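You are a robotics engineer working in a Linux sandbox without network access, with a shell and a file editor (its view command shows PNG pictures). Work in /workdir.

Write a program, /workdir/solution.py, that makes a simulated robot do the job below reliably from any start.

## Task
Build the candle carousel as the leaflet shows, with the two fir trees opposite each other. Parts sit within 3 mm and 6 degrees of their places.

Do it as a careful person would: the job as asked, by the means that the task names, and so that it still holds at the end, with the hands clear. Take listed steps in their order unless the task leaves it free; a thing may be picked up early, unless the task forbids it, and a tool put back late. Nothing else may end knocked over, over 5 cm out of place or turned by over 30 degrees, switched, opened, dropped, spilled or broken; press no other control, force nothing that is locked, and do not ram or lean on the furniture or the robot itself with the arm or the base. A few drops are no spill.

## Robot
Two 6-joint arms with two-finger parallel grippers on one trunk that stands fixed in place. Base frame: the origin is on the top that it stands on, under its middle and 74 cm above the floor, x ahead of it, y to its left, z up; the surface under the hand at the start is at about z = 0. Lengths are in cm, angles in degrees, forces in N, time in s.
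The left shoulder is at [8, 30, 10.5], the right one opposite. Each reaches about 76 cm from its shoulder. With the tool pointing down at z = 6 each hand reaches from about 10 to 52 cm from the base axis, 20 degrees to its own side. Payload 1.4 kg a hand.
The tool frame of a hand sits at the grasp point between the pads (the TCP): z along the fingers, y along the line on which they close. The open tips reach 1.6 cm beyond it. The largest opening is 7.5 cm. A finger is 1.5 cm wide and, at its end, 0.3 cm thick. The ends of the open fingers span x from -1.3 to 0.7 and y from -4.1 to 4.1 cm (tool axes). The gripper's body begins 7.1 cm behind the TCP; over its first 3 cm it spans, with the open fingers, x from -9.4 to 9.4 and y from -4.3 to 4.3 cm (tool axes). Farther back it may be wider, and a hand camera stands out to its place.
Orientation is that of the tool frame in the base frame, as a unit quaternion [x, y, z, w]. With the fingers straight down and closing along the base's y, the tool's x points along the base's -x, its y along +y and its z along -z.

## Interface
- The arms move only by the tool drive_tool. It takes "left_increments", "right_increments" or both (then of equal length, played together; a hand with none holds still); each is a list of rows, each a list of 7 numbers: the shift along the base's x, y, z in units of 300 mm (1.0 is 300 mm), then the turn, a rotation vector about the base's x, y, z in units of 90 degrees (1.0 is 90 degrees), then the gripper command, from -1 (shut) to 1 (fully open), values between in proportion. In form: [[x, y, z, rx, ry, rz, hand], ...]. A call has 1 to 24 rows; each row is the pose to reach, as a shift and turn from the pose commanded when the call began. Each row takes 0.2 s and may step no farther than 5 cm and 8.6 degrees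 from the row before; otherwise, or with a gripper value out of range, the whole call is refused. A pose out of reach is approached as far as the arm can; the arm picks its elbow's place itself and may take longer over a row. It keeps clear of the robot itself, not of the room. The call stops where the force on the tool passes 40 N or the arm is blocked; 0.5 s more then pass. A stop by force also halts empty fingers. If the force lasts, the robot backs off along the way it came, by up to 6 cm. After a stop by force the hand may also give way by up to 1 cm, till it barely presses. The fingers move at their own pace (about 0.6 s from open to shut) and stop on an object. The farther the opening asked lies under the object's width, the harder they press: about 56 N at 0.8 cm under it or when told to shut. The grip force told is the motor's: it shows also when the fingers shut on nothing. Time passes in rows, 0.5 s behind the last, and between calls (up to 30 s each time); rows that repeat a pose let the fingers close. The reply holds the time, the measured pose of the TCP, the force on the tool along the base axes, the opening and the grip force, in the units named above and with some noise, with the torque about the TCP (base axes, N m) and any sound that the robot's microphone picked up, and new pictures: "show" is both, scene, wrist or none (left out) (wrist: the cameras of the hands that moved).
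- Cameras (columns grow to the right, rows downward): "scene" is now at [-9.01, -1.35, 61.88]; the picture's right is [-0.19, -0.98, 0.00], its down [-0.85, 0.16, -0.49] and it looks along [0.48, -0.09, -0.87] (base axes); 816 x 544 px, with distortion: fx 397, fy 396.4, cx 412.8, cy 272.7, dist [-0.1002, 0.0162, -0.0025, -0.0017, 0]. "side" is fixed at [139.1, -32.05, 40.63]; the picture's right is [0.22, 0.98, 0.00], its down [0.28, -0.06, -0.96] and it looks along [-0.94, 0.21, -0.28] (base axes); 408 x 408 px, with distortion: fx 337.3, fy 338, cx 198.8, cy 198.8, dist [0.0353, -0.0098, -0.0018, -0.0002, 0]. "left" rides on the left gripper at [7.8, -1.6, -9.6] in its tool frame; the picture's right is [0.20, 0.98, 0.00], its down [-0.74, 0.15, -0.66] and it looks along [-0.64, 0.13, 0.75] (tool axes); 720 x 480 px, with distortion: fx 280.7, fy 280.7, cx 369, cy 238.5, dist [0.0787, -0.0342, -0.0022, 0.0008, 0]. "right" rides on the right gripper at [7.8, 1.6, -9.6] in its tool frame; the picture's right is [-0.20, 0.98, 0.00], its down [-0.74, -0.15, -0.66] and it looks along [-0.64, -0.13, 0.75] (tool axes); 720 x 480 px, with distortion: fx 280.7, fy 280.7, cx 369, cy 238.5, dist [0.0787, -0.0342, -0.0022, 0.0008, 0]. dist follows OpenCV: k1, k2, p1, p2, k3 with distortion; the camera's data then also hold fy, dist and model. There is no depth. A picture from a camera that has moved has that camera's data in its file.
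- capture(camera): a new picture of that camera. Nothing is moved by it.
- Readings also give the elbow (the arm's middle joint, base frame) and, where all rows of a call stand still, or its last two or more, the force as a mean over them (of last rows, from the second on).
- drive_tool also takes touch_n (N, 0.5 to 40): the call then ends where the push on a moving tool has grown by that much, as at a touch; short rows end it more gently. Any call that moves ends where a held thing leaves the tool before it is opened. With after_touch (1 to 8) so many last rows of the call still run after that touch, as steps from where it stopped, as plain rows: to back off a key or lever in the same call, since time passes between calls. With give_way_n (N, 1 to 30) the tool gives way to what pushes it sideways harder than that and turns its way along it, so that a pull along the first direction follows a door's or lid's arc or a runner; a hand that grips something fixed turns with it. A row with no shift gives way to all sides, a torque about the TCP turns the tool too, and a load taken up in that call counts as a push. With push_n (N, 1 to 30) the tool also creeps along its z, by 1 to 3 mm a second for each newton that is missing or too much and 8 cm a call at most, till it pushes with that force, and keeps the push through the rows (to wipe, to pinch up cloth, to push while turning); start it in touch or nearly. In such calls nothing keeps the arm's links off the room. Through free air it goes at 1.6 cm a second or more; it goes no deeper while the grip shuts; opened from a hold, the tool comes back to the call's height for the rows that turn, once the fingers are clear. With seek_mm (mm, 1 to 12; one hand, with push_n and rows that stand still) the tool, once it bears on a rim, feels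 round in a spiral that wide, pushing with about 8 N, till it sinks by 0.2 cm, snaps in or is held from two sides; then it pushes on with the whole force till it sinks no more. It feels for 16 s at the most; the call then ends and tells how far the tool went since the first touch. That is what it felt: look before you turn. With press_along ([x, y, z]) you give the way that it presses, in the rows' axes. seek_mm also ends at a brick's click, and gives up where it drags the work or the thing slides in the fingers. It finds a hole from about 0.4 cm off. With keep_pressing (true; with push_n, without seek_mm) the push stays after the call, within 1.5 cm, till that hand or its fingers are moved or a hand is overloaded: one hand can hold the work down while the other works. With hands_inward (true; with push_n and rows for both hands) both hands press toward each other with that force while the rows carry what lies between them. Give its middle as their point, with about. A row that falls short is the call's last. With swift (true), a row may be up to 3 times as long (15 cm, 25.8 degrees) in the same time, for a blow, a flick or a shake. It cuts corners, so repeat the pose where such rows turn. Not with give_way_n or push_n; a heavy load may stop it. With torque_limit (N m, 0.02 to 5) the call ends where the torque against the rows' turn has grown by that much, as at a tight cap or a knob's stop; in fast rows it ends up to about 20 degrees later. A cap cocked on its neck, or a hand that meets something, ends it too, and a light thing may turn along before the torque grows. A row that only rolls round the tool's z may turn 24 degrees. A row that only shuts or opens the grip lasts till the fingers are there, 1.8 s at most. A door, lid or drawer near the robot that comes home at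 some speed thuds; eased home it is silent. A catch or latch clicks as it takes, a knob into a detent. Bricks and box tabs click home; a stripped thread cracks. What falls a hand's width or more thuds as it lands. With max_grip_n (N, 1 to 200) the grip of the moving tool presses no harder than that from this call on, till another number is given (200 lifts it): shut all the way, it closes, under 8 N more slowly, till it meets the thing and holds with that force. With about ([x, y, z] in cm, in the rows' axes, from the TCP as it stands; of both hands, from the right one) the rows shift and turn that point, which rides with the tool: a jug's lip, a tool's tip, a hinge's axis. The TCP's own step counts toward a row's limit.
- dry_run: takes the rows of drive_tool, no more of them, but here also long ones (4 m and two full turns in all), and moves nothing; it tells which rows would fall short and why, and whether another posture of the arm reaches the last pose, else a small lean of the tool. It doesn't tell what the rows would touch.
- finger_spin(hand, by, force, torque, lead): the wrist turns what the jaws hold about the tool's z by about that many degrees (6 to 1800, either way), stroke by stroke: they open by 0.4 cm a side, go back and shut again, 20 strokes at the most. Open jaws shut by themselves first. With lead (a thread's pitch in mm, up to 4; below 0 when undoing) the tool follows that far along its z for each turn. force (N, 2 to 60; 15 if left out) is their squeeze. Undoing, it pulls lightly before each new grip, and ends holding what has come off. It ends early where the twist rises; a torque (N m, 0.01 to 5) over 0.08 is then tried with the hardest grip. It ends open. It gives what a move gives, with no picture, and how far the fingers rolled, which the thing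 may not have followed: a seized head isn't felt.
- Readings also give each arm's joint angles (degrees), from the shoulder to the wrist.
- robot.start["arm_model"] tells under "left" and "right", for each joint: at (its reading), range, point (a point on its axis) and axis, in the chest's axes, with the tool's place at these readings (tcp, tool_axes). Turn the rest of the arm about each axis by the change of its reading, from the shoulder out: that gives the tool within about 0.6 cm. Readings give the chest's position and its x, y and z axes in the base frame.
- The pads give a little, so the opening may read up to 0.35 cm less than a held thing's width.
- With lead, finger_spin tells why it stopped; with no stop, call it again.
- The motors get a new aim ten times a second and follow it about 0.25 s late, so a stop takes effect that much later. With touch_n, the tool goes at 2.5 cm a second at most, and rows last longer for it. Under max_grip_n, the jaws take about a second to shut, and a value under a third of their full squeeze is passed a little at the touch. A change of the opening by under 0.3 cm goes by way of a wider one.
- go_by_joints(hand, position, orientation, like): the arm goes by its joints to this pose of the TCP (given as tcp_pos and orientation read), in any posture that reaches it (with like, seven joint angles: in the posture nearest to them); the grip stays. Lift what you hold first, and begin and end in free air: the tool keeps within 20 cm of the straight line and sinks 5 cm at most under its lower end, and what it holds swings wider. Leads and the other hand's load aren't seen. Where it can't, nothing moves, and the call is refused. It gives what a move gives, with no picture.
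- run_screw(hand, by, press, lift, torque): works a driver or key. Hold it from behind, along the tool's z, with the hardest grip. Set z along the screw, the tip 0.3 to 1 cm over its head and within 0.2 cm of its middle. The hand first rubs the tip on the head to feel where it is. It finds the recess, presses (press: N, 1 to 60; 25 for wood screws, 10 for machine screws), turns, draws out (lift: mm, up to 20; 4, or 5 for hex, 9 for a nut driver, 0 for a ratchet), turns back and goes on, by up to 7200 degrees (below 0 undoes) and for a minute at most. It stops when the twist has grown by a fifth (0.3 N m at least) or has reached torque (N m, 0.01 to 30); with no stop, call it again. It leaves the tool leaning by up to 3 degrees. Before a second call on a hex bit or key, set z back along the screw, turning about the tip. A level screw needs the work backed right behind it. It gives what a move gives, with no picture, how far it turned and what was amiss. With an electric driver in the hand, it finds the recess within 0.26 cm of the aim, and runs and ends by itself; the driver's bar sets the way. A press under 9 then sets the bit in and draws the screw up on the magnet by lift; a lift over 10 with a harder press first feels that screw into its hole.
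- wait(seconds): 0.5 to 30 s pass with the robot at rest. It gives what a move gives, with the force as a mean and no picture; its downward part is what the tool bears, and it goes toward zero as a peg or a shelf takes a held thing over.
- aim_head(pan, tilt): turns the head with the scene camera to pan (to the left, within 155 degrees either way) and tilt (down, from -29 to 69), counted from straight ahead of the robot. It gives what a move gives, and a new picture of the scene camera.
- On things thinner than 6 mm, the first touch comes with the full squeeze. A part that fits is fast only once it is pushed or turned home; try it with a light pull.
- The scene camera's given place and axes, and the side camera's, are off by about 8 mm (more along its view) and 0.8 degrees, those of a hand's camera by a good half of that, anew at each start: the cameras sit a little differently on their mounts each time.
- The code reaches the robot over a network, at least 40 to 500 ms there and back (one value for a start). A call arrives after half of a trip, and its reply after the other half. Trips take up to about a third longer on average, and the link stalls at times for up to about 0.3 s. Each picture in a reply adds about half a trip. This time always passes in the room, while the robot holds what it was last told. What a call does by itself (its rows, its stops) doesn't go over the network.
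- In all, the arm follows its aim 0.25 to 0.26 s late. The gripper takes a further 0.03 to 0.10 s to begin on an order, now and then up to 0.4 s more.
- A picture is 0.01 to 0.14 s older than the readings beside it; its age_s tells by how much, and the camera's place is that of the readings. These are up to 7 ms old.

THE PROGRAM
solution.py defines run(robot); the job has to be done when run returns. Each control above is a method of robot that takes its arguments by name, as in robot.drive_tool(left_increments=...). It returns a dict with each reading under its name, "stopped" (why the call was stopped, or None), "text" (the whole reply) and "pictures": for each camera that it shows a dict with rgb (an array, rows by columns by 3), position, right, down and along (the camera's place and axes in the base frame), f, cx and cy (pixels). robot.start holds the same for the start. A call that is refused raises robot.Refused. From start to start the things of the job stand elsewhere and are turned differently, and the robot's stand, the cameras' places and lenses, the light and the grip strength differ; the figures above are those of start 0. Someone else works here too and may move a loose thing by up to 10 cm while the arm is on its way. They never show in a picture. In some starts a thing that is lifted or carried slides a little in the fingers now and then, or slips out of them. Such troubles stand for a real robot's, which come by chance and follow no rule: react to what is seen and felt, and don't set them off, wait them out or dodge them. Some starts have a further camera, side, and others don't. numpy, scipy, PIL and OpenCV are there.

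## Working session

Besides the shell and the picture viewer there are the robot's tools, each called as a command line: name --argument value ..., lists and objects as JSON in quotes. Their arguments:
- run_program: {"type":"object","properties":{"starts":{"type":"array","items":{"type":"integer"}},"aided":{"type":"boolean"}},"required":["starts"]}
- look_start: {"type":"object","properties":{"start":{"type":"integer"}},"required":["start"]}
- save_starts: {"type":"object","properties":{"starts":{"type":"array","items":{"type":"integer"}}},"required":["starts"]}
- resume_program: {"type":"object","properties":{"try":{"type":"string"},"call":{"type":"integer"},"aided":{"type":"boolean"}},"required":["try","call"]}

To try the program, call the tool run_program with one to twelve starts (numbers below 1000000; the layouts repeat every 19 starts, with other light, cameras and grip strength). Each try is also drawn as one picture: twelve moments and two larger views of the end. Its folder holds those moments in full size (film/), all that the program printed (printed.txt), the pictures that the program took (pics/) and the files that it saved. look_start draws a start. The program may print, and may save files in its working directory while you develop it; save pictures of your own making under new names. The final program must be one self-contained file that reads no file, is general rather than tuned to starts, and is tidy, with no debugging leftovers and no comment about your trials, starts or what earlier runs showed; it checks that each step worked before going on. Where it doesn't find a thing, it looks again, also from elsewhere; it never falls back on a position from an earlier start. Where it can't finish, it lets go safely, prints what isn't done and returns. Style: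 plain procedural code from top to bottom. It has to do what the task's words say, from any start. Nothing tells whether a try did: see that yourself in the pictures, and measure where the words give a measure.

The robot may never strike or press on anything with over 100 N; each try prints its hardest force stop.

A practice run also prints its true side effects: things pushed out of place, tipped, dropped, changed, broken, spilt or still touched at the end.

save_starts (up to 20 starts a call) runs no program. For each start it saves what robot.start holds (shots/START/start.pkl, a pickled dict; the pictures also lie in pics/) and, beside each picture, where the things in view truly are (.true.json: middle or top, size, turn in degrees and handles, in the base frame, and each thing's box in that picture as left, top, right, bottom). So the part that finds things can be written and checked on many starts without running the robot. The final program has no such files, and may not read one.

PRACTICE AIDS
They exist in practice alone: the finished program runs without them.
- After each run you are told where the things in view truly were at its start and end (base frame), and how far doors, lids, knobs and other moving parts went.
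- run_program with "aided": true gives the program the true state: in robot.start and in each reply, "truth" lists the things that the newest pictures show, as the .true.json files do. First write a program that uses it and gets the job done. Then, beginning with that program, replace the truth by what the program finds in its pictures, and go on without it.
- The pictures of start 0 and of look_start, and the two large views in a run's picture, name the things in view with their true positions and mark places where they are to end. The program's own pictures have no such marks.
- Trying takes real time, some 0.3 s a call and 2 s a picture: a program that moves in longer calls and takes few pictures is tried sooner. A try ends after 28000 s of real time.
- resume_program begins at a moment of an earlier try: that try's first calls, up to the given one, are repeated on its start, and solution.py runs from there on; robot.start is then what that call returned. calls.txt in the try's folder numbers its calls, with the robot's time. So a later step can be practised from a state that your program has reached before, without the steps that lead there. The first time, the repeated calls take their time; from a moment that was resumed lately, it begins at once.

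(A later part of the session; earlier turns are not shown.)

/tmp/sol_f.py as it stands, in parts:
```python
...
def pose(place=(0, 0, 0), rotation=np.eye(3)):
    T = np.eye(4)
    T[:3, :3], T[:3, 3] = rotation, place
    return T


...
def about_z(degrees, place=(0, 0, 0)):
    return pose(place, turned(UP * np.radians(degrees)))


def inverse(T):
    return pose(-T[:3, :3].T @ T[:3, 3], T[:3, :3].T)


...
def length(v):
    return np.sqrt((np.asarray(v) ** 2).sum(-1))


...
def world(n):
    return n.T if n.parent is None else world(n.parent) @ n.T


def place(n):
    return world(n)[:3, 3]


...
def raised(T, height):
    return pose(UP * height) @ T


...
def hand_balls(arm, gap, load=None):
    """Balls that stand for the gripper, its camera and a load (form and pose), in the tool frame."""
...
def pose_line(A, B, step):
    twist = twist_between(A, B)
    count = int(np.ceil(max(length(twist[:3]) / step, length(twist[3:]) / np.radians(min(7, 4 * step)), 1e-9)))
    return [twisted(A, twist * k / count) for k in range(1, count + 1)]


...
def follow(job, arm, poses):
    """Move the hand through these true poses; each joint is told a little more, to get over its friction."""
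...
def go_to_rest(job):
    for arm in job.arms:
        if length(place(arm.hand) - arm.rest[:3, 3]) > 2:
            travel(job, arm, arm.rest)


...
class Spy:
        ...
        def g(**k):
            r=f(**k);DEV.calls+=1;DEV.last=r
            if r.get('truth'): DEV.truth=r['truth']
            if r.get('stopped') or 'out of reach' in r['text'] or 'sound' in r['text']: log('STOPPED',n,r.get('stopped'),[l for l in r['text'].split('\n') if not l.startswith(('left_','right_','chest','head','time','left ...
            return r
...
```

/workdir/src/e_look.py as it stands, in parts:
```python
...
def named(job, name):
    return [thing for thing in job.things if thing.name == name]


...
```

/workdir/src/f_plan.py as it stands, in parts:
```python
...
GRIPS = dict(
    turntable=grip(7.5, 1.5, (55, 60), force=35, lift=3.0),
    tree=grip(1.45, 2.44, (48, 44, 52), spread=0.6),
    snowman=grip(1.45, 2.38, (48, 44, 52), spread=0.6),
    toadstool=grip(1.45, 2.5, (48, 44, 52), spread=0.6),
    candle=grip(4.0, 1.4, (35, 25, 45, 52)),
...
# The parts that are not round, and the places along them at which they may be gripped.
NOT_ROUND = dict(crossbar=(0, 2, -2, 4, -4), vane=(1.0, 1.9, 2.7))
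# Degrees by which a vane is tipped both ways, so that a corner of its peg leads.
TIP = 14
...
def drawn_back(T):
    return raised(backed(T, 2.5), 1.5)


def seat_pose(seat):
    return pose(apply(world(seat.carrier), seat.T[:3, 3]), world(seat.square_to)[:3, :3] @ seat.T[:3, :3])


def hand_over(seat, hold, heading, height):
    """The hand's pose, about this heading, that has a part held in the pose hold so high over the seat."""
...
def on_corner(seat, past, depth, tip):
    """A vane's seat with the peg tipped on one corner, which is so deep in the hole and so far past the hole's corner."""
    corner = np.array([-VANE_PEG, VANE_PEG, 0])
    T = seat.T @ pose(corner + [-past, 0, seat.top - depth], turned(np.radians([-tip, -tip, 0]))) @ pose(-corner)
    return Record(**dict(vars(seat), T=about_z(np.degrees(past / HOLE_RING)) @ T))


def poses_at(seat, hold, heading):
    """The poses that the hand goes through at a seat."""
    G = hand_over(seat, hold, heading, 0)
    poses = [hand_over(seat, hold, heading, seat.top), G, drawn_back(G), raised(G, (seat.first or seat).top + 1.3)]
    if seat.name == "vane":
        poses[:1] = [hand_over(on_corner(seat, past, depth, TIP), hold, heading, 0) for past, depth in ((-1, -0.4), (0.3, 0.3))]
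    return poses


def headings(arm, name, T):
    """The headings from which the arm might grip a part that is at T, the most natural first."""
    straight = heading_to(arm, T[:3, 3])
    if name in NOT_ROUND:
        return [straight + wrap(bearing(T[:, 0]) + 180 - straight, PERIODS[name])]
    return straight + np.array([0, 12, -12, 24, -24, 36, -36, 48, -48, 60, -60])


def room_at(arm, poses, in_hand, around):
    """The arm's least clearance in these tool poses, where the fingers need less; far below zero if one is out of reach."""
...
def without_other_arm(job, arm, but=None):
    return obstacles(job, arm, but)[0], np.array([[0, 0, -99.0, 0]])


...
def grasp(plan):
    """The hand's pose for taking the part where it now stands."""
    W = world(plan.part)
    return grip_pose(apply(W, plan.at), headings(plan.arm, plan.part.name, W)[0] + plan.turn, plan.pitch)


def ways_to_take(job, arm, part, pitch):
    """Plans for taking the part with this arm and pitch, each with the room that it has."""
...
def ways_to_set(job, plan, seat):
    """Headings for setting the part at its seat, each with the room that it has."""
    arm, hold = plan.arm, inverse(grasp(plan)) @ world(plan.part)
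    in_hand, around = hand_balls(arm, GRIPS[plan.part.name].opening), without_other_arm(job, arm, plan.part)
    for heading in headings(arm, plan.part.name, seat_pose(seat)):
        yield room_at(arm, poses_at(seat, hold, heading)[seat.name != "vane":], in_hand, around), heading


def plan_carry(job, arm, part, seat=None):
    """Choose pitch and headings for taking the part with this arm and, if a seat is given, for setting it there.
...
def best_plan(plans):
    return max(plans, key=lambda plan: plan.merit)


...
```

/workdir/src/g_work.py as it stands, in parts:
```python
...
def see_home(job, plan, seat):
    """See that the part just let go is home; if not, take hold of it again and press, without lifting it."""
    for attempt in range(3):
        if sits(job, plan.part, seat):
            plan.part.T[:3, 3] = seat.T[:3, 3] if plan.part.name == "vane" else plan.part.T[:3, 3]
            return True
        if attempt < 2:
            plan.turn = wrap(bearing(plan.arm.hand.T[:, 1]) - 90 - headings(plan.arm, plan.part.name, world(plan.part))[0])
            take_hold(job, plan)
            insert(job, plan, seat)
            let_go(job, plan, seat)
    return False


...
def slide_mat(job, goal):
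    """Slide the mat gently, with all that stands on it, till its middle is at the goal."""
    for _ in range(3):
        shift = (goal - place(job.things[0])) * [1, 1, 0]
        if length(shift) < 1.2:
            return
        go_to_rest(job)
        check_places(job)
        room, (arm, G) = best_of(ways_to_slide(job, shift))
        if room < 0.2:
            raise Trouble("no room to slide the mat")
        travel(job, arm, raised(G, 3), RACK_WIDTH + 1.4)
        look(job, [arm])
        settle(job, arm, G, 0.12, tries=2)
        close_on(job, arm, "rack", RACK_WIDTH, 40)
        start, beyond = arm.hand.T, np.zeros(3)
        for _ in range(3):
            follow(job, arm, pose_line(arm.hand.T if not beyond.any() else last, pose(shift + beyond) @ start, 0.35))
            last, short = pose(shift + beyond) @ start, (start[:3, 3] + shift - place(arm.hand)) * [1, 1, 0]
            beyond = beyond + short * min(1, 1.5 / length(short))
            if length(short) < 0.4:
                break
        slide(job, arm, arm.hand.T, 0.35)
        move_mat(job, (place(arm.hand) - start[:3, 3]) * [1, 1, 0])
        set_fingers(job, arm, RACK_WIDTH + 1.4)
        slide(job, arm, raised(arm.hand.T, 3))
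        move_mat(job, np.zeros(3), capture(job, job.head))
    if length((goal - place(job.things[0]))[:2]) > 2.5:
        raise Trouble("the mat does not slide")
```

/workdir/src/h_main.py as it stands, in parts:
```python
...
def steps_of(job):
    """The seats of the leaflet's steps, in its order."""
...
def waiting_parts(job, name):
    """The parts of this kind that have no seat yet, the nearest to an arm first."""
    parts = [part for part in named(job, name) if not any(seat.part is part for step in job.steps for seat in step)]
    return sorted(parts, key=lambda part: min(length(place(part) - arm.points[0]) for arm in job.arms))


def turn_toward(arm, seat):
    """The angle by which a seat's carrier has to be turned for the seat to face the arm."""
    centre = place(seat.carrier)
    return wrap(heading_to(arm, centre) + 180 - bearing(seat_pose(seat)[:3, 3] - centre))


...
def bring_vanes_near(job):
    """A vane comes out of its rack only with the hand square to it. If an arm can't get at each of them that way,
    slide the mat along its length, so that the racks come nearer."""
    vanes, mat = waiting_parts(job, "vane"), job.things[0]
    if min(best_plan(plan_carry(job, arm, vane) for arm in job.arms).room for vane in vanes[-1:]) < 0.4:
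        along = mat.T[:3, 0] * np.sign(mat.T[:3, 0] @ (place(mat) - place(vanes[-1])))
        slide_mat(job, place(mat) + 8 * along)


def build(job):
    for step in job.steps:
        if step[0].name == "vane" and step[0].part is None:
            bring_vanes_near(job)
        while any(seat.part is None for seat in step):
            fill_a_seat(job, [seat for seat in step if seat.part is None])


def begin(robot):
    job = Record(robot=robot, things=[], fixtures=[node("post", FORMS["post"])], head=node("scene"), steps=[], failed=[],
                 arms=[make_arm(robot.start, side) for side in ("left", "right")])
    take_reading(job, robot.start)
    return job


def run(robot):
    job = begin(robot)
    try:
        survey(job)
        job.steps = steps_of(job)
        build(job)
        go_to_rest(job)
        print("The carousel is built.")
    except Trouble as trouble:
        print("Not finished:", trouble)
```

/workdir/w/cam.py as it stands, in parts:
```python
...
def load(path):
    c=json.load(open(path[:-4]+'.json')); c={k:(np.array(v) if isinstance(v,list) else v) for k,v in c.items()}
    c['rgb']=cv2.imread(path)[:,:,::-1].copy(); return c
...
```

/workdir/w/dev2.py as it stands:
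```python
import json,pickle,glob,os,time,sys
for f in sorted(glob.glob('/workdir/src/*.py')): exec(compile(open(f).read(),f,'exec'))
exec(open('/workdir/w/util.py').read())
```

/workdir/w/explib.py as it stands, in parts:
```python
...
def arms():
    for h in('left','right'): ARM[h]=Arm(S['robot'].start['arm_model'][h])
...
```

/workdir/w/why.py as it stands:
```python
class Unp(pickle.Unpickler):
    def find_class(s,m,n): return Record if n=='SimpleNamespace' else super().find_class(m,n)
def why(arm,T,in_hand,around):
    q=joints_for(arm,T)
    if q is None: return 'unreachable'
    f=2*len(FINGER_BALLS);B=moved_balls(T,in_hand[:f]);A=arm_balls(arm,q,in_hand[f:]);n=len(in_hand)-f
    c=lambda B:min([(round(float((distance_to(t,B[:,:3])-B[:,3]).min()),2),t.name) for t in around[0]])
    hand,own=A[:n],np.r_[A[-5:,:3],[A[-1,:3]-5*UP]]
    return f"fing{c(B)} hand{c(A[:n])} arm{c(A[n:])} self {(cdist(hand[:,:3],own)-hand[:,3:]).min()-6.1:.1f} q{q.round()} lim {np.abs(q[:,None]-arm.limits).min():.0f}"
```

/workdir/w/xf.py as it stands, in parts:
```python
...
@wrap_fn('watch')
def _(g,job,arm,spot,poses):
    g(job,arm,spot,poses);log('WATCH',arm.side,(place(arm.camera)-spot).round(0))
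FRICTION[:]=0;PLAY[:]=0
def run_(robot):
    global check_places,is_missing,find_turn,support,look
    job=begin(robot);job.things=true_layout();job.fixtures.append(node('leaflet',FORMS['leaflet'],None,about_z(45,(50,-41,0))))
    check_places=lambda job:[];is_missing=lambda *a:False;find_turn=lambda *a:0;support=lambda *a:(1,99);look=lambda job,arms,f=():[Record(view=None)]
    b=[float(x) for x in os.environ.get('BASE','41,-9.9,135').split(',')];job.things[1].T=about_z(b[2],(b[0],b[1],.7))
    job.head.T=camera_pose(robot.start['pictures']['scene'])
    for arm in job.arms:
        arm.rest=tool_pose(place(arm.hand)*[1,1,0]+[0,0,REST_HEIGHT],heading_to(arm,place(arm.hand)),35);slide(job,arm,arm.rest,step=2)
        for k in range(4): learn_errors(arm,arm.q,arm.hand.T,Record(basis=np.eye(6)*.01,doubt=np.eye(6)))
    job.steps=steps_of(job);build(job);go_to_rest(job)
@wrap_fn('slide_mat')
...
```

```bash
cd /workdir; export OMP_NUM_THREADS=1
python3 - <<'E'
import re
def sub(path,a,b):
    s=open(path).read(); assert s.count(a)==1,(path,a,s.count(a)); open(path,'w').write(s.replace(a,b))
sub('w/xf.py',"def _(g,job,arm,spot,poses):\n    g(job,arm,spot,poses);","def _(g,job,arm,spot,poses,*a):\n    g(job,arm,spot,poses,*a);")
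sub('w/xf.py',"job.steps=steps_of(job);build(job);go_to_rest(job)","job.steps=steps_of(job);job.home=place(job.things[0]).copy();build(job);clear_up(job)")
sub('src/g_work.py','''            plan.part.T[:3, 3] = seat.T[:3, 3] if plan.part.name == "vane" else plan.part.T[:3, 3]
''','''            plan.part.T[:3, 3] = seat.T[:3, 3]
''')
sub('src/g_work.py','''        start, beyond = arm.hand.T, np.zeros(3)
        for _ in range(3):
            follow(job, arm, pose_line(arm.hand.T if not beyond.any() else last, pose(shift + beyond) @ start, 0.35))
            last, short = pose(shift + beyond) @ start, (start[:3, 3] + shift - place(arm.hand)) * [1, 1, 0]
            beyond = beyond + short * min(1, 1.5 / length(short))
            if length(short) < 0.4:
                break
''','''        start = sent = arm.hand.T
        more = shift
        for _ in range(3):
            follow(job, arm, pose_line(sent, pose(more) @ sent, 0.35))
            sent, short = pose(more) @ sent, (start[:3, 3] + shift - place(arm.hand)) * [1, 1, 0]
            if length(short) < 0.4:
                break
            more = short * min(1, 1.5 / length(short))
''')
sub('src/f_plan.py','''    """The poses that the hand goes through at a seat."""
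    G = hand_over(seat, hold, heading, 0)
    poses = [hand_over(seat, hold, heading, seat.top), G, drawn_back(G), raised(G, (seat.first or seat).top + 1.3)]
    if seat.name == "vane":
        poses[:1] = [hand_over(on_corner(seat, past, depth, TIP), hold, heading, 0) for past, depth in ((-1, -0.4), (0.3, 0.3))]
    return poses
''','''    """The poses that the hand goes through at a seat."""
    G = hand_over(seat, hold, heading, 0)
    entry = [raised(G, seat.top)]
    if seat.name == "vane":
        entry = [hand_over(on_corner(seat, past, depth, TIP), hold, heading, 0) for past, depth in ((-1, -0.4), (0.3, 0.3))]
    return entry + [G, drawn_back(G), raised(G, (seat.first or seat).top + 1.3)]
''')
sub('src/f_plan.py','poses_at(seat, hold, heading)[seat.name != "vane":]','poses_at(seat, hold, heading)')
sub('src/h_main.py','''    vanes, mat = waiting_parts(job, "vane"), job.things[0]
    if min(best_plan(plan_carry(job, arm, vane) for arm in job.arms).room for vane in vanes[-1:]) < 0.4:
''','''    vanes, mat = waiting_parts(job, "vane"), job.things[0]
    if any(best_plan(plan_carry(job, arm, vane) for arm in job.arms).room < 0.4 for vane in vanes[::-1]):
''')
sub('src/h_main.py','''def begin(robot):''','''def clear_up(job):
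    """Put the mat back where it was and take the hands away."""
    slide_mat(job, job.home)
    go_to_rest(job)


def begin(robot):''')
sub('src/h_main.py','''        job.steps = steps_of(job)
        build(job)
        go_to_rest(job)
''','''        job.steps, job.home = steps_of(job), place(job.things[0]).copy()
        build(job)
        clear_up(job)
''')
E
./mk w/xf.py; cp solution.py /tmp/sol_f.py; (time SOL=/tmp/sol_f.py python3 w/fake.py 1) 2>&1 | tail -5; grep -v "look\|press\|follow\|CHECK\|shut\|corner\|WATCH" /tmp/fake_start1/log.txt | tail -45 | cut -c1-170
```

```text
calls 264 rows 2054 pics 1 cpu 76

real	1m16.501s
user	1m14.474s
sys	0m0.164s
[198] SITS pillar b0.00 z-0.10 a0.0  t 0.0 real 60
[198] PLAN crossbar [24.4  8.8] left pitch 45 turn 0 at -2.0 put -45 room 0.66 seat [41.  -9.9]
[205] lifted b0.00 z2.40 a0.0
[219] SITS crossbar b0.00 z-0.10 a0.0  t 0.0 real 63
[219] PLAN hub [59.  -7.4] left pitch 45 turn 0 at 0.0 put -49 room 1.6 seat [41.  -9.9]
[224] lifted b0.00 z2.40 a0.0
[233] SITS hub b0.01 z-0.10 a0.0  t 0.0 real 65
[233] SLIDE [43.1  -7.75  0.7 ] [37.44 -2.09  0.7 ] 
[243] SLID [37.44 -2.1   0.7 ] 135.0 [35.34 -4.25  0.7 ]  
[243] PLAN vane [ 49.9 -17.3] right pitch 52 turn 0 at 1.0 put 61 room 0.71 seat [34.3 -6.2]
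[248] lifted b0.00 z1.90 a0.0
[257] SITS vane b0.00 z-0.10 a0.0  t 0.0 real 69
[265] TURNED hub 27 27  
[265] PLAN vane [ 54.9 -22.2] right pitch 52 turn 0 at 1.0 put 41 room 0.14 seat [33.7 -5.7]
[265] TROUBLE no room to carry the vane
[265] PLAN vane [ 54.9 -22.2] right pitch 48 turn 0 at 1.0 put 41 room 0.05 seat [33.7 -5.7]
[265] TROUBLE no room to carry the vane
[265] PLAN vane [ 54.9 -22.2] right pitch 44 turn 0 at 1.0 put 41 room -0.03 seat [33.7 -5.7]
[265] TROUBLE no room to carry the vane
[265] PLAN vane [ 54.9 -22.2] right pitch 40 turn 0 at 1.0 put 41 room -0.11 seat [33.7 -5.7]
[265] TROUBLE no room to carry the vane
[265] PLAN vane [ 54.9 -22.2] right pitch 52 turn 0 at 1.0 put 41 room 0.14 seat [33.7 -5.7]
[265] TROUBLE no room to carry the vane
[265] PLAN vane [ 54.9 -22.2] right pitch 48 turn 0 at 1.0 put 41 room 0.05 seat [33.7 -5.7]
[265] TROUBLE no room to carry the vane
[265] CRASH Traceback (most recent call last):
[265]  File "solution.py", line 2096, in run
[265]    try: globals().get('run_',_run)(Spy(robot))
[265]         ~~~~~~~~~~~~~~~~~~~~~~~~~~^^^^^^^^^^^^
[265]  File "solution.py", line 2133, in run_
[265]    job.steps=steps_of(job);job.home=place(job.things[0]).copy();build(job);clear_up(job)
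[265]                                                                 ~~~~~^^^^^
[265]  File "solution.py", line 1978, in build
[265]    fill_a_seat(job, [seat for seat in step if seat.part is None])
[265]    ~~~~~~~~~~~^^^^^^^^^^^^^^^^^^^^^^^^^^^^^^^^^^^^^^^^^^^^^^^^^^^
[265]  File "solution.py", line 2023, in <lambda>
[265]    def d(f): g=globals()[name];globals()[name]=lambda *a,**k:f(g,*a,**k)
[265]                                                              ~^^^^^^^^^^
[265]  File "solution.py", line 2064, in _
[265]    DEV.job=job;checkpoint(job);g(job,seats)
[265]                                ~^^^^^^^^^^^
[265]  File "solution.py", line 1961, in fill_a_seat
[265]    raise Trouble(f"no {seats[0].name} could be set in")
[265]Trouble: no vane could be set in
[265]
```

```bash
cd /workdir; export OMP_NUM_THREADS=1; cat w/rep.py; ls /tmp/fake_start1/*.pkl | tail -3; cat w/fake.py
```

```text
# offline access to a run's pictures
exec(open('/workdir/w/dev2.py').read());exec(open('/workdir/w/why.py').read())
def pics_of(run):
    calls=[l.split() for l in open(f'/workdir/runs/{run}/calls.txt')];ids=[int(c[0]) for c in calls if c[-1] in('capture','aim_head')]
    F=sorted((f for f in glob.glob(f'/workdir/runs/{run}/pics/*.png') if not os.path.basename(f).startswith('000')),key=lambda f:int(os.path.basename(f).split('_')[0]))
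    return dict(zip(ids[len(ids)-len(F):],F))
def crop(run,call,cx,cy,w,h,sc):
    a=cv2.imread(pics_of(run)[call])[::-1,::-1];a=a[cy-h//2:cy+h//2,cx-w//2:cx+w//2]
    a=cv2.resize((255*(a/255)**.7).astype(np.uint8),None,fx=sc,fy=sc,interpolation=cv2.INTER_CUBIC);cv2.putText(a,str(call),(3,14),0,.5,(0,255,255));return a
def load_job(run,ck):
    job=Unp(open(f'/workdir/runs/{run}/ck{ck}.pkl','rb')).load()[0];job.P=pics_of(run);job.run=run
    for t in job.things: t.form=FORMS[t.name]
    return job
MOUNT={}
def views_at(job,calls,gaps={}):
    pics=[loadpic(job.P[c]) for c in calls];sides=[job.P[c].split('_')[-1][:-4] for c in calls];V=[]
    if not MOUNT:
        st=pickle.load(open('/workdir/shots/3/start.pkl','rb'))
        for s in('left','right'): MOUNT[s]=inverse(read_pose(st,s))@camera_pose(st['pictures'][s])
    for p,s in zip(pics,sides):
        arm=job.arms[s=='right'];T=camera_pose(p)@inverse(MOUNT[s]);q=arm.home.copy();q[0]+=wrap(heading_to(arm,T[:3,3])-heading_to(arm,arm.tool[:3,3]))*arm.axes[0,2];q[3]-=30
        arm.q=solve_joints(arm,T,q,False);arm.hand.T=true_pose(arm,arm.q);arm.gap=gaps.get(s,7.5)
        for f,k in zip(arm.fingers,(1,-1)): f.T=pose((0,k*arm.gap/2,0))
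    return [capture(job,job.arms[s=='right'].camera,dict(pictures={s:p})) for p,s in zip(pics,sides)],[job.arms[s=='right'] for s in sides]
/tmp/fake_start1/ck34.pkl
/tmp/fake_start1/ck57.pkl
/tmp/fake_start1/ck82.pkl
# smoke test: ideal arms, pictures are blank so every fit stays where it is.  usage: python3 w/fake.py START
import sys,os,pickle,time,numpy as np
st=int(sys.argv[1]);d=f'/tmp/fake_start{st}';os.makedirs(d,exist_ok=True);os.chdir(d)
for f in os.listdir('.'): os.remove(f)
G={};exec(compile(open(os.environ.get('SOL','/workdir/solution.py')).read(),'solution.py','exec'),G);globals().update({k:v for k,v in G.items() if not k.startswith('__')})
class Fake:
    class Refused(Exception): pass
    def __init__(s):
        s.start=pickle.load(open('/workdir/shots/1/start.pkl','rb'));s.r=dict(s.start);s.rows=0;s.width=1.3;s.calls=0;s.pics=0
        s.arm={k:make_arm(s.start,k) for k in('left','right')};s.cmd={k:read_pose(s.start,k) for k in s.arm}
    def drive_tool(s,**k):
        s.calls+=1;n=0
        for side,a in s.arm.items():
            rows=k.get(side+'_increments')
            if not rows: continue
            assert 1<=len(rows)<=24;P=s.cmd[side];n=len(rows)
            for r in rows:
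                T=twisted(s.cmd[side],np.array(r[:6])*np.repeat([30,np.pi/2],3));t=twist_between(P,T);P=T
                assert length(t[:3])<=5 and np.degrees(length(t[3:]))<=8.6 and -1<=r[6]<=1,(t,r)
                q=solve_joints(a,T,a.q,truly=False);assert q is not None;a.q=q
            s.cmd[side]=T;s.r[side+'_tcp_pos']=list(T[:3,3]);s.r[side+'_orientation']=list(Rotation.from_matrix(T[:3,:3]).as_quat())
            s.r[side+'_joint angles']=list(np.insert(a.q,2,0));s.r[side+'_finger_gap']=max((r[6]+1)*3.75,s.width)
        s.rows+=n;s.r['text']='';return dict(s.r)
    def capture(s,camera):
        s.pics+=1;p=dict(s.start['pictures'][camera]);p['rgb']=p['rgb']*0+100;return dict(pictures={camera:p},text='')
    def wait(s,seconds): return dict(s.r)
r=Fake()
if len(sys.argv)>2:
    ck=Unp(open('/workdir/runs/'+sys.argv[2],'rb')).load()[0]
    for a in ck.arms: r.arm[a.side].q=a.q;r.cmd[a.side]=a.command;r.drive_tool(**{a.side+'_increments':[[0]*6+[1]]})
    r.start=dict(r.r)
t=time.time()
try: G['run'](r)
finally: print('calls',r.calls,'rows',r.rows,'pics',r.pics,'cpu',round(time.time()-t))
```

```bash
cd /workdir; export OMP_NUM_THREADS=1; cat w/why.py; cat w/dev2.py; cat > /tmp/t1.py <<'E'
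exec(open('/workdir/w/rep.py').read())
job=Unp(open('/tmp/fake_start1/ck257.pkl','rb')).load()[0]
arm=job.arms[1];hub=named(job,'hub')[0]
part=waiting_parts(job,'vane')[0]
H=hub.T.copy()
seats=[s for s in job.steps[-1] if s.part is None]
for s in seats: print(round(turn_toward(arm,s)),end=' ')
print()
for k in (0,4):
  seat=seats[k]
  hub.T=H;hub.T=H@about_z(turn_toward(arm,seat))
  for pitch in (40,44,48,52):
    for r,plan in ways_to_take(job,arm,part,pitch):
        hold=inverse(grasp(plan))@world(part)
        heading=headings(arm,'vane',seat_pose(seat))[0]
        in_hand, around = hand_balls(arm, GRIPS['vane'].opening), without_other_arm(job, arm, part)
        print(k,pitch,plan.at[0],round(r,2),[round(room_at(arm,[T],in_hand,around),2) for T in poses_at(seat,hold,heading)])
E
python3 /tmp/t1.py
```

```text
class Unp(pickle.Unpickler):
    def find_class(s,m,n): return Record if n=='SimpleNamespace' else super().find_class(m,n)
def why(arm,T,in_hand,around):
    q=joints_for(arm,T)
    if q is None: return 'unreachable'
    f=2*len(FINGER_BALLS);B=moved_balls(T,in_hand[:f]);A=arm_balls(arm,q,in_hand[f:]);n=len(in_hand)-f
    c=lambda B:min([(round(float((distance_to(t,B[:,:3])-B[:,3]).min()),2),t.name) for t in around[0]])
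    hand,own=A[:n],np.r_[A[-5:,:3],[A[-1,:3]-5*UP]]
    return f"fing{c(B)} hand{c(A[:n])} arm{c(A[n:])} self {(cdist(hand[:,:3],own)-hand[:,3:]).min()-6.1:.1f} q{q.round()} lim {np.abs(q[:,None]-arm.limits).min():.0f}"
import json,pickle,glob,os,time,sys
for f in sorted(glob.glob('/workdir/src/*.py')): exec(compile(open(f).read(),f,'exec'))
exec(open('/workdir/w/util.py').read())
87 27 -93 -153 147 
0 40 1.0 0.59 [np.float64(1.55), np.float64(0.79), np.float64(0.85), np.float64(2.6), np.float64(2.91)]
0 40 1.9 0.59 [np.float64(1.51), np.float64(0.77), np.float64(2.23), np.float64(2.57), np.float64(2.89)]
0 40 2.7 0.59 [np.float64(1.46), np.float64(0.74), 3.0, np.float64(2.54), np.float64(2.87)]
0 44 1.0 0.62 [np.float64(2.04), np.float64(1.44), np.float64(0.83), 3.0, 3.0]
0 44 1.9 0.62 [np.float64(1.99), np.float64(1.39), np.float64(2.24), 3.0, 3.0]
0 44 2.7 0.62 [np.float64(1.93), np.float64(1.35), 3.0, 3.0, 3.0]
0 48 1.0 0.66 [np.float64(2.52), np.float64(1.8), np.float64(0.83), 3.0, 3.0]
0 48 1.9 0.66 [np.float64(2.45), np.float64(2.01), np.float64(2.2), 3.0, 3.0]
0 48 2.7 0.66 [np.float64(2.39), np.float64(1.95), 3.0, 3.0, 3.0]
0 52 1.0 0.71 [3.0, np.float64(1.84), np.float64(0.85), 3.0, 3.0]
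0 52 1.9 0.71 [np.float64(2.92), np.float64(2.61), np.float64(2.19), 3.0, 3.0]
0 52 2.7 0.18 [np.float64(2.84), np.float64(2.54), 3.0, 3.0, 3.0]
4 40 1.0 0.59 [np.float64(1.55), np.float64(0.79), np.float64(0.85), np.float64(2.6), np.float64(2.91)]
4 40 1.9 0.59 [np.float64(1.51), np.float64(0.77), np.float64(2.23), np.float64(2.57), np.float64(2.89)]
4 40 2.7 0.59 [np.float64(1.46), np.float64(0.74), 3.0, np.float64(2.54), np.float64(2.87)]
4 44 1.0 0.62 [np.float64(2.04), np.float64(1.43), np.float64(0.83), 3.0, 3.0]
4 44 1.9 0.62 [np.float64(1.99), np.float64(1.39), np.float64(2.24), 3.0, 3.0]
4 44 2.7 0.62 [np.float64(1.93), np.float64(1.35), 3.0, 3.0, 3.0]
4 48 1.0 0.66 [np.float64(2.52), np.float64(1.8), np.float64(0.83), 3.0, 3.0]
4 48 1.9 0.66 [np.float64(2.46), np.float64(2.01), np.float64(2.2), 3.0, 3.0]
4 48 2.7 0.66 [np.float64(2.39), np.float64(1.95), 3.0, 3.0, 3.0]
4 52 1.0 0.71 [3.0, np.float64(1.84), np.float64(0.85), 3.0, 3.0]
4 52 1.9 0.71 [np.float64(2.92), np.float64(2.61), np.float64(2.19), 3.0, 3.0]
4 52 2.7 0.18 [np.float64(2.84), np.float64(2.54), 3.0, 3.0, 3.0]
```

```bash
cd /workdir; export OMP_NUM_THREADS=1; sed -i 's/for k in (0,4)/for k in (1,2)/; s/\[round(room_at(arm,\[T\],in_hand,around),2) for T in poses_at(seat,hold,heading)\])/[float(round(room_at(arm,[T],in_hand,around),2)) for T in poses_at(seat,hold,heading)],why(arm,poses_at(seat,hold,heading)[1],in_hand,around)[:60])/' /tmp/t1.py; python3 /tmp/t1.py
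```

```text
87 27 -93 -153 147 
1 40 1.0 0.59 [1.55, -0.11, 0.85, 2.6, 2.91] fing(-0.04, 'vane') hand(6.13, 'vane') arm(11.18, 'leaflet')
1 40 1.9 0.59 [1.51, 0.77, 2.23, 2.57, 2.89] fing(0.38, 'vane') hand(6.63, 'vane') arm(10.79, 'leaflet') 
1 40 2.7 0.59 [1.46, 0.74, 3.0, 2.54, 2.87] fing(0.76, 'vane') hand(6.82, 'vane') arm(10.85, 'leaflet') 
1 44 1.0 0.62 [2.04, -0.03, 0.83, 3.0, 3.0] fing(-0.01, 'vane') hand(6.2, 'vane') arm(11.03, 'leaflet') 
1 44 1.9 0.62 [1.99, 1.09, 2.24, 3.0, 3.0] fing(0.44, 'vane') hand(6.42, 'vane') arm(11.11, 'leaflet') 
1 44 2.7 0.62 [1.93, 1.35, 3.0, 3.0, 3.0] fing(0.74, 'vane') hand(6.61, 'vane') arm(11.17, 'leaflet') 
1 48 1.0 0.66 [2.52, 0.05, 0.83, 3.0, 3.0] fing(0.02, 'vane') hand(5.96, 'vane') arm(11.15, 'leaflet') 
1 48 1.9 0.66 [2.45, 1.22, 2.2, 3.0, 3.0] fing(0.49, 'vane') hand(6.17, 'vane') arm(10.65, 'leaflet') 
1 48 2.7 0.66 [2.39, 1.8, 3.0, 3.0, 3.0] fing(0.72, 'vane') hand(6.36, 'vane') arm(10.7, 'leaflet') s
1 52 1.0 0.71 [3.0, 0.14, 0.85, 3.0, 3.0] fing(0.05, 'vane') hand(5.67, 'vane') arm(10.89, 'leaflet') 
1 52 1.9 0.71 [2.92, 1.16, 2.19, 3.0, 3.0] fing(0.46, 'vane') hand(5.89, 'vane') arm(10.96, 'leaflet') 
1 52 2.7 0.18 [2.84, 1.87, 3.0, 3.0, 3.0] fing(0.75, 'vane') hand(6.08, 'vane') arm(11.03, 'leaflet') 
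2 40 1.0 0.59 [1.55, 0.79, 0.85, 2.6, 2.91] fing(0.68, 'hub') hand(6.42, 'vane') arm(11.19, 'leaflet') s
2 40 1.9 0.59 [1.51, 0.77, 2.23, 2.57, 2.89] fing(1.19, 'hub') hand(6.63, 'vane') arm(10.79, 'leaflet') s
2 40 2.7 0.59 [1.46, 0.74, 3.0, 2.54, 2.87] fing(1.47, 'hub') hand(6.83, 'vane') arm(10.85, 'leaflet') s
2 44 1.0 0.62 [2.04, 1.44, 0.83, 3.0, 3.0] fing(0.7, 'hub') hand(6.21, 'vane') arm(11.03, 'leaflet') se
2 44 1.9 0.62 [1.99, 1.39, 2.24, 3.0, 3.0] fing(1.15, 'hub') hand(6.58, 'vane') arm(11.1, 'leaflet') se
2 44 2.7 0.62 [1.93, 1.35, 3.0, 3.0, 3.0] fing(1.5, 'hub') hand(6.88, 'vane') arm(11.17, 'leaflet') se
2 48 1.0 0.66 [2.52, 1.8, 0.83, 3.0, 3.0] fing(0.72, 'hub') hand(6.22, 'vane') arm(11.15, 'leaflet') s
2 48 1.9 0.66 [2.45, 2.01, 2.2, 3.0, 3.0] fing(1.12, 'hub') hand(6.59, 'vane') arm(10.64, 'leaflet') s
2 48 2.7 0.66 [2.39, 1.95, 3.0, 3.0, 3.0] fing(1.53, 'hub') hand(6.91, 'vane') arm(10.7, 'leaflet') se
2 52 1.0 0.71 [2.73, 1.79, 0.85, 3.0, 3.0] fing(0.72, 'vane') hand(6.21, 'vane') arm(10.89, 'leaflet') 
2 52 1.9 0.71 [2.92, 2.61, 2.19, 3.0, 3.0] fing(1.09, 'hub') hand(6.58, 'vane') arm(10.96, 'leaflet') s
2 52 2.7 0.18 [2.84, 2.54, 3.0, 3.0, 3.0] fing(1.57, 'hub') hand(6.9, 'vane') arm(11.03, 'leaflet') se
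```

```bash
cd /workdir; export OMP_NUM_THREADS=1; grep -h "PLAN vane" runs/021_start3/log.txt runs/021_start17/log.txt | head -8
sed -i 's/vane=(1.0, 1.9, 2.7))/vane=(1.6, 2.4))/' src/f_plan.py
./mk w/xf.py; cp solution.py /tmp/sol_f.py; (time SOL=/tmp/sol_f.py python3 w/fake.py 1) 2>&1 | tail -5 & BASE=46,-15,135 SOL=/tmp/sol_f.py python3 w/fake.py 2; wait; for k in 1 2; do grep -v "look\|press\|follow\|CHECK\|shut\|corner\|WATCH\|lifted\|SITS" /tmp/fake_start$k/log.txt | tail -22 | cut -c1-170; done
```

```text
[534] PLAN vane [ 55.3 -24.1] right pitch 52 turn 0 at 1.0 put 29 room 0.76 seat [ 39.1 -12. ]
[618] PLAN vane [ 60.2 -29. ] right pitch 52 turn 0 at 1.0 put 32 room 0.76 seat [ 39.  -12.1]
[745] PLAN vane [ 38.8 -12.4] right pitch 40 turn 0 at 1.0 put 35 room 0.69 seat [ 39.1 -12.3]
[789] PLAN vane [ 65.1 -34. ] right pitch 52 turn -24 at 1.5 put 32 room 0.7 seat [ 39.1 -12.2]
[510] PLAN vane [ 56.  -22.2] right pitch 52 turn 0 at 1.0 put 14 room 0.76 seat [39.4 -9.9]
[558] PLAN vane [ 60.9 -27.1] right pitch 52 turn 0 at 1.0 put 33 room 0.76 seat [ 39.5 -10.5]
[618] PLAN vane [ 39.4 -10.8] right pitch 40 turn 0 at 1.0 put 35 room 0.64 seat [ 39.5 -10.8]
[694] PLAN vane [39.6 -8.4] right pitch 48 turn 35 at 2.8 put 48 room 0.88 seat [ 40.5 -10.2]
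Trying again: no room to carry the crossbar
Trying again: no room to carry the crossbar
Trying again: no room to carry the crossbar
Trying again: no room to carry the crossbar
Trying again: no room to carry the crossbar
Trying again: no room to carry the crossbar
CRASH Trouble('no crossbar could be set in')
calls 205 rows 1659 pics 0 cpu 72
calls 360 rows 2830 pics 1 cpu 85

real	1m25.324s
user	1m23.582s
sys	0m0.123s
[361]                                ~^^^^^^^^^^^
[361]  File "solution.py", line 1960, in fill_a_seat
[361]    recover(job, plan)
[361]    ~~~~~~~^^^^^^^^^^^
[361]  File "solution.py", line 2023, in <lambda>
[361]    def d(f): g=globals()[name];globals()[name]=lambda *a,**k:f(g,*a,**k)
[361]                                                              ~^^^^^^^^^^
[361]  File "solution.py", line 2061, in _
[361]    log('TROUBLE',sys.exc_info()[1]);g(job,plan)
[361]                                     ~^^^^^^^^^^
[361]  File "solution.py", line 1928, in recover
[361]    slide(job, arm, raised(arm.hand.T, 2))
[361]    ~~~~~^^^^^^^^^^^^^^^^^^^^^^^^^^^^^^^^^
[361]  File "solution.py", line 1056, in slide
[361]  File "solution.py", line 2023, in <lambda>
[361]    def d(f): g=globals()[name];globals()[name]=lambda *a,**k:f(g,*a,**k)
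[361]                                                              ~^^^^^^^^^^
[361]  File "solution.py", line 2103, in _
[361]    r=g(job,arm,poses);f=sys._getframe(2).f_code.co_name
[361]    raise Trouble(f"out of the {arm.side} arm's reach")
[361]Trouble: out of the right arm's reach
[361]
[205] PLAN crossbar [24.4  8.8] left pitch 50 turn 0 at -4.0 put -45 room -9.0 seat [ 46. -15.]
[205] TROUBLE no room to carry the crossbar
[205] CRASH Traceback (most recent call last):
[205]  File "solution.py", line 2096, in run
[205]    try: globals().get('run_',_run)(Spy(robot))
[205]         ~~~~~~~~~~~~~~~~~~~~~~~~~~^^^^^^^^^^^^
[205]  File "solution.py", line 2133, in run_
[205]    job.steps=steps_of(job);job.home=place(job.things[0]).copy();build(job);clear_up(job)
[205]                                                                 ~~~~~^^^^^
[205]  File "solution.py", line 1978, in build
[205]    fill_a_seat(job, [seat for seat in step if seat.part is None])
[205]    ~~~~~~~~~~~^^^^^^^^^^^^^^^^^^^^^^^^^^^^^^^^^^^^^^^^^^^^^^^^^^^
[205]  File "solution.py", line 2023, in <lambda>
[205]    def d(f): g=globals()[name];globals()[name]=lambda *a,**k:f(g,*a,**k)
[205]                                                              ~^^^^^^^^^^
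[205]  File "solution.py", line 2064, in _
[205]    DEV.job=job;checkpoint(job);g(job,seats)
[205]                                ~^^^^^^^^^^^
[205]  File "solution.py", line 1961, in fill_a_seat
[205]    raise Trouble(f"no {seats[0].name} could be set in")
[205]Trouble: no crossbar could be set in
[205]
```

```bash
cd /workdir; for k in 1 2; do grep "PLAN\|TURNED\|TROUBLE\|SLID\|NOPATH" /tmp/fake_start$k/log.txt | tail -24 | cut -c1-170; echo; done; grep -h "FIND AGAIN base" runs/*/log.txt | cut -c1-170
```

```text
[91] PLAN toadstool [23.7 18.7] right pitch 48 turn 12 at 0.0 put 30 room 1.56 seat [ 38.3 -11.4]
[106] PLAN candle [29. 24.] left pitch 45 turn 36 at 0.0 put -79 room 1.48 seat [48.6 -9.9]
[121] PLAN candle [32.9 20.2] left pitch 45 turn 0 at 0.0 put -30 room 1.53 seat [ 41.  -17.5]
[139] PLAN candle [36.8 16.3] left pitch 35 turn 0 at 0.0 put -55 room 1.6 seat [33.4 -9.9]
[153] PLAN candle [40.7 12.4] left pitch 35 turn 0 at 0.0 put -43 room 1.6 seat [41.  -2.3]
[167] PLAN pillar [15.6  2.8] right pitch 35 turn 0 at 0.0 put 33 room 1.58 seat [ 45.8 -14.7]
[182] PLAN pillar [11.3  7.1] left pitch 35 turn 0 at 0.0 put -49 room 1.6 seat [36.2 -5.1]
[198] PLAN crossbar [24.4  8.8] left pitch 45 turn 0 at -2.0 put -45 room 0.66 seat [41.  -9.9]
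[219] PLAN hub [59.  -7.4] left pitch 45 turn 0 at 0.0 put -49 room 1.6 seat [41.  -9.9]
[233] SLIDE [43.1  -7.75  0.7 ] [37.44 -2.09  0.7 ] 
[243] SLID [37.44 -2.1   0.7 ] 135.0 [35.34 -4.25  0.7 ]  
[243] PLAN vane [ 49.9 -17.3] right pitch 52 turn 0 at 1.6 put 61 room 0.71 seat [34.3 -6.2]
[265] TURNED hub 27 27  
[265] PLAN vane [ 54.9 -22.2] right pitch 48 turn 0 at 1.6 put 41 room 0.65 seat [33.7 -5.7]
[287] TURNED hub 47 47  
[287] PLAN vane [ 59.8 -27.2] right pitch 48 turn 0 at 1.6 put 41 room 0.65 seat [33.7 -5.7]
[310] TURNED hub 47 47  
[310] PLAN vane [60.1 -7. ] right pitch 48 turn 0 at 1.6 put 41 room 0.65 seat [33.7 -5.7]
[333] TURNED hub 47 47  
[333] PLAN vane [ 65.1 -11.9] right pitch 48 turn 0 at 1.6 put 41 room 0.65 seat [33.7 -5.7]
[356] TURNED hub 47 47  
[356] PLAN vane [ 70.  -16.9] right pitch 48 turn 0 at 1.6 put 41 room 0.65 seat [33.7 -5.7]
[361] TROUBLE out of the right arm's reach
[361]    log('TROUBLE',sys.exc_info()[1]);g(job,plan)

[42] TURNED turntable -32 -32  
[42] PLAN snowman [27.6 14.8] right pitch 48 turn 0 at 0.0 put 21 room 1.57 seat [ 43.1 -16.1]
[66] TURNED turntable -90 -90  
[66] PLAN tree [35.4  7.1] right pitch 48 turn 24 at 0.0 put 21 room 1.51 seat [ 43.1 -16.1]
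[90] TURNED turntable -90 -90  
[90] PLAN toadstool [23.7 18.7] right pitch 48 turn 12 at 0.0 put 21 room 1.56 seat [ 43.1 -16.1]
[106] PLAN candle [40.7 12.4] right pitch 25 turn 0 at 0.0 put -18 room 1.48 seat [ 53.6 -15. ]
[122] PLAN candle [36.8 16.3] right pitch 35 turn 0 at 0.0 put 11 room 1.6 seat [ 46.  -22.6]
[138] PLAN candle [32.9 20.2] left pitch 35 turn 0 at 0.0 put -54 room 1.6 seat [ 38.4 -15. ]
[155] PLAN candle [29. 24.] left pitch 35 turn 12 at 0.0 put -43 room 1.58 seat [46.  -7.4]
[173] PLAN pillar [15.6  2.8] right pitch 35 turn 0 at 0.0 put 37 room 1.54 seat [ 50.8 -19.8]
[188] PLAN pillar [11.3  7.1] left pitch 35 turn 0 at 0.0 put -49 room 1.6 seat [ 41.2 -10.2]
[205] PLAN crossbar [24.4  8.8] left pitch 45 turn 0 at -2.0 put -45 room -9.0 seat [ 46. -15.]
[205] TROUBLE no room to carry the crossbar
[205] PLAN crossbar [24.4  8.8] left pitch 40 turn 0 at 0.0 put -45 room -9.0 seat [ 46. -15.]
[205] TROUBLE no room to carry the crossbar
[205] PLAN crossbar [24.4  8.8] left pitch 35 turn 0 at 0.0 put -45 room -9.0 seat [ 46. -15.]
[205] TROUBLE no room to carry the crossbar
[205] PLAN crossbar [24.4  8.8] right pitch 45 turn 0 at 0.0 put -45 room -9.0 seat [ 46. -15.]
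[205] TROUBLE no room to carry the crossbar
[205] PLAN crossbar [24.4  8.8] right pitch 40 turn 0 at 0.0 put -45 room -9.0 seat [ 46. -15.]
[205] TROUBLE no room to carry the crossbar
[205] PLAN crossbar [24.4  8.8] left pitch 50 turn 0 at -4.0 put -45 room -9.0 seat [ 46. -15.]
[205] TROUBLE no room to carry the crossbar

[805] FIND AGAIN base ['scene'] True [ 40.9 -11.    0.7] [34.6 -0.6  0.7] <[34.7, 0.5, 2.8] 134 t0 [0.7, 4.8]>
```

```bash
cd /workdir; grep -H "MAP " runs/*/log.txt | cut -c1-70; for d in runs/*; do grep -il "someone\|moved by" $d/*.txt 2>/dev/null; done | head; ls runs | tr '\n' ' '; ls runs/021_start3 | grep -v "jpg\|pkl"
```

```text
runs/019_start15/log.txt:[16] MAP [ 42.25 -10.85] mat 0.02 base 0.00 s
runs/019_start2/log.txt:[16] MAP [42.33 -9.7 ] mat 0.02 base 0.00 stan
runs/020_start0/log.txt:[16] MAP [41.2  -9.82] mat 0.02 base 0.00 stan
runs/020_start12/log.txt:[16] MAP [40.34 -8.63] mat 0.02 base 0.00 sta
runs/020_start14/log.txt:[16] MAP [40.43 -9.86] mat 0.01 base 0.00 sta
runs/020_start17/log.txt:[16] MAP [41.31 -9.33] mat 0.02 base 0.00 sta
runs/020_start18/log.txt:[16] MAP [ 41.46 -10.42] mat 0.01 base 0.00 s
runs/020_start3/log.txt:[16] MAP [ 40.95 -10.92] mat 0.01 base 0.00 st
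runs/020_start6/log.txt:[16] MAP [40.7  -9.17] mat 0.01 base 0.00 stan
runs/020_start9/log.txt:[16] MAP [41.57 -9.74] mat 0.01 base 0.00 stan
runs/021_start17/log.txt:[22] MAP [41.32 -9.32] mat 0.02 base 0.00 sta
runs/021_start3/log.txt:[22] MAP [ 40.91 -10.92] mat 0.01 base 0.00 st
003_start7 004_start4 004_start7 005_start7 006_start0 006_start1 006_start2 006_start3 006_start5 006_start6 007_start1 008_start1 009_start1 009_start2 009_start3 009_start5 010_start1 010_start2 010_start3 010_start5 011_start1 011_start2 011_start3 011_start4 012_start1 012_start3 012_start4 013_start1 013_start3 014_start1 015_start2 016_start1 017_start2 018_start1 019_start15 019_start2 020_start0 020_start12 020_start14 020_start17 020_start18 020_start3 020_start6 020_start9 021_start17 021_start3 calls.txt
film
film.png
log.txt
pics
printed.txt
solution.py
```

```bash
cd /workdir; for d in runs/019* runs/020*; do echo $d; grep -v "look\|check" $d/log.txt | cut -c1-220 | head -5; done; tail -5 runs/020_start6/calls.txt
```

```text
runs/019_start15
[16] MAP0 [ 42.27 -10.89] mat 0.03 base 0.00 stan 0.08 turn 0.08 rack 0.18 vane 0.13 vane 0.18 vane 0.25 rack 0.18 vane 0.13 vane 0.18 vane 0.22 cros 0.19 hub 0.14 cand 0.28 cand 0.18 cand 0.15 cand 0.10 pill 0.18 pill 0
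[16] MAP [ 42.25 -10.85] mat 0.02 base 0.00 stan 0.09 turn 0.10 rack 0.00 vane 0.03 vane 0.04 vane 0.05 rack 0.03 vane 0.03 vane 0.04 vane 0.08 cros 0.01 hub 0.03 cand 0.05 cand 0.05 cand 0.05 cand 0.05 pill 0.11 pill 0.
[16] CHECKPOINT
[16] real 105.3871693611145
runs/019_start2
[16] MAP0 [42.34 -9.74] mat 0.07 base 0.00 stan 0.06 turn 0.06 rack 0.15 vane 0.11 vane 0.15 vane 0.19 rack 0.12 vane 0.07 vane 0.12 vane 0.18 cros 0.16 hub 0.11 cand 0.24 cand 0.15 cand 0.13 cand 0.12 pill 0.12 pill 0.1
[16] MAP [42.33 -9.7 ] mat 0.02 base 0.00 stan 0.07 turn 0.09 rack 0.02 vane 0.04 vane 0.05 vane 0.07 rack 0.05 vane 0.03 vane 0.04 vane 0.08 cros 0.02 hub 0.03 cand 0.06 cand 0.04 cand 0.03 cand 0.05 pill 0.09 pill 0.04
[16] CHECKPOINT
[16] real 116.78623867034912
runs/020_start0
[8] LEAFLET True [(array([ 49.14, -40.64]), 48)]
[16] MAP0 [41.2  -9.84] mat 0.06 base 0.00 stan 0.02 turn 0.02 rack 0.08 vane 0.08 vane 0.08 vane 0.08 rack 0.01 vane 0.02 vane 0.01 vane 0.01 cros 0.05 hub 0.11 cand 0.02 cand 0.09 cand 0.02 cand 0.07 pill 0.08 pill 0.0
[16] MAP [41.2  -9.82] mat 0.02 base 0.00 stan 0.04 turn 0.09 rack 0.01 vane 0.03 vane 0.06 vane 0.06 rack 0.03 vane 0.02 vane 0.02 vane 0.04 cros 0.01 hub 0.02 cand 0.06 cand 0.05 cand 0.05 cand 0.06 pill 0.06 pill 0.11
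[16] CHECKPOINT
[16] real 124.29205775260925
runs/020_start12
[8] LEAFLET True [(array([ 40.03, -29.04]), 119)]
[16] MAP0 [40.34 -8.64] mat 0.06 base 0.00 stan 0.06 turn 0.06 rack 0.15 vane 0.11 vane 0.15 vane 0.22 rack 0.15 vane 0.08 vane 0.15 vane 0.23 cros 0.16 hub 0.20 cand 0.21 cand 0.16 cand 0.15 cand 0.10 pill 0.11 pill 0.1
[16] MAP [40.34 -8.63] mat 0.02 base 0.00 stan 0.07 turn 0.09 rack 0.05 vane 0.03 vane 0.03 vane 0.06 rack 0.01 vane 0.03 vane 0.05 vane 0.08 cros 0.03 hub 0.03 cand 0.06 cand 0.04 cand 0.04 cand 0.04 pill 0.08 pill 0.03
[16] CHECKPOINT
[16] real 129.69981575012207
runs/020_start14
[8] LEAFLET False []
[16] LEAFLET False []
[16] MAP0 [40.45 -9.9 ] mat 0.05 base 0.00 stan 0.04 turn 0.04 rack 0.09 vane 0.05 vane 0.09 vane 0.13 rack 0.12 vane 0.09 vane 0.12 vane 0.15 cros 0.13 hub 0.11 cand 0.08 cand 0.17 cand 0.07 cand 0.09 pill 0.09 pill 0.1
[16] MAP [40.43 -9.86] mat 0.01 base 0.00 stan 0.11 turn 0.09 rack 0.06 vane 0.05 vane 0.06 vane 0.10 rack 0.02 vane 0.03 vane 0.07 vane 0.07 cros 0.03 hub 0.03 cand 0.04 cand 0.07 cand 0.03 cand 0.04 pill 0.06 pill 0.03
[16] CHECKPOINT
runs/020_start17
[8] LEAFLET True [(array([ 49.72, -43.95]), 51)]
[16] MAP0 [41.31 -9.36] mat 0.03 base 0.00 stan 0.02 turn 0.02 rack 0.03 vane 0.02 vane 0.03 vane 0.07 rack 0.07 vane 0.07 vane 0.07 vane 0.08 cros 0.07 hub 0.08 cand 0.09 cand 0.03 cand 0.01 cand 0.02 pill 0.02 pill 0.0
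[16] MAP [41.31 -9.33] mat 0.02 base 0.00 stan 0.07 turn 0.09 rack 0.05 vane 0.04 vane 0.04 vane 0.06 rack 0.02 vane 0.03 vane 0.05 vane 0.05 cros 0.02 hub 0.03 cand 0.06 cand 0.05 cand 0.05 cand 0.04 pill 0.08 pill 0.04
[16] CHECKPOINT
[16] real 134.38372254371643
runs/020_start18
[8] LEAFLET False []
[16] LEAFLET False []
[16] MAP0 [ 41.48 -10.45] mat 0.06 base 0.00 stan 0.03 turn 0.03 rack 0.07 vane 0.03 vane 0.07 vane 0.12 rack 0.11 vane 0.09 vane 0.11 vane 0.14 cros 0.13 hub 0.09 cand 0.08 cand 0.17 cand 0.07 cand 0.05 pill 0.07 pill 0
[16] MAP [ 41.46 -10.42] mat 0.01 base 0.00 stan 0.09 turn 0.08 rack 0.03 vane 0.04 vane 0.04 vane 0.05 rack 0.01 vane 0.03 vane 0.04 vane 0.03 cros 0.02 hub 0.02 cand 0.03 cand 0.08 cand 0.02 cand 0.03 pill 0.08 pill 0.
[16] CHECKPOINT
runs/020_start3
[8] LEAFLET False []
[16] LEAFLET False []
[16] MAP0 [ 40.96 -10.95] mat 0.06 base 0.00 stan 0.02 turn 0.02 rack 0.06 vane 0.05 vane 0.06 vane 0.08 rack 0.09 vane 0.07 vane 0.09 vane 0.12 cros 0.09 hub 0.07 cand 0.14 cand 0.09 cand 0.08 cand 0.07 pill 0.03 pill 0
[16] MAP [ 40.95 -10.92] mat 0.01 base 0.00 stan 0.10 turn 0.10 rack 0.05 vane 0.04 vane 0.05 vane 0.08 rack 0.01 vane 0.03 vane 0.06 vane 0.06 cros 0.01 hub 0.03 cand 0.05 cand 0.05 cand 0.03 cand 0.05 pill 0.12 pill 0.
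[16] CHECKPOINT
runs/020_start6
[8] LEAFLET False []
[16] LEAFLET False []
[16] MAP0 [40.71 -9.21] mat 0.06 base 0.00 stan 0.07 turn 0.07 rack 0.15 vane 0.11 vane 0.15 vane 0.20 rack 0.15 vane 0.12 vane 0.15 vane 0.19 cros 0.18 hub 0.19 cand 0.27 cand 0.15 cand 0.17 cand 0.14 pill 0.12 pill 0.1
[16] MAP [40.7  -9.17] mat 0.01 base 0.00 stan 0.09 turn 0.09 rack 0.04 vane 0.02 vane 0.02 vane 0.05 rack 0.02 vane 0.04 vane 0.04 vane 0.05 cros 0.01 hub 0.02 cand 0.06 cand 0.05 cand 0.05 cand 0.05 pill 0.15 pill 0.07
[16] CHECKPOINT
runs/020_start9
[8] LEAFLET False []
[16] LEAFLET False []
[16] MAP0 [41.58 -9.77] mat 0.06 base 0.00 stan 0.04 turn 0.04 rack 0.06 vane 0.06 vane 0.06 vane 0.06 rack 0.04 vane 0.05 vane 0.04 vane 0.04 cros 0.04 hub 0.03 cand 0.01 cand 0.09 cand 0.02 cand 0.02 pill 0.07 pill 0.0
[16] MAP [41.57 -9.74] mat 0.01 base 0.00 stan 0.08 turn 0.09 rack 0.01 vane 0.04 vane 0.06 vane 0.05 rack 0.04 vane 0.03 vane 0.04 vane 0.05 cros 0.03 hub 0.03 cand 0.04 cand 0.07 cand 0.03 cand 0.04 pill 0.08 pill 0.04
[16] CHECKPOINT
12 37.7 s capture
13 41.0 s drive_tool
14 41.1 s capture
15 44.7 s drive_tool
16 44.8 s capture
```

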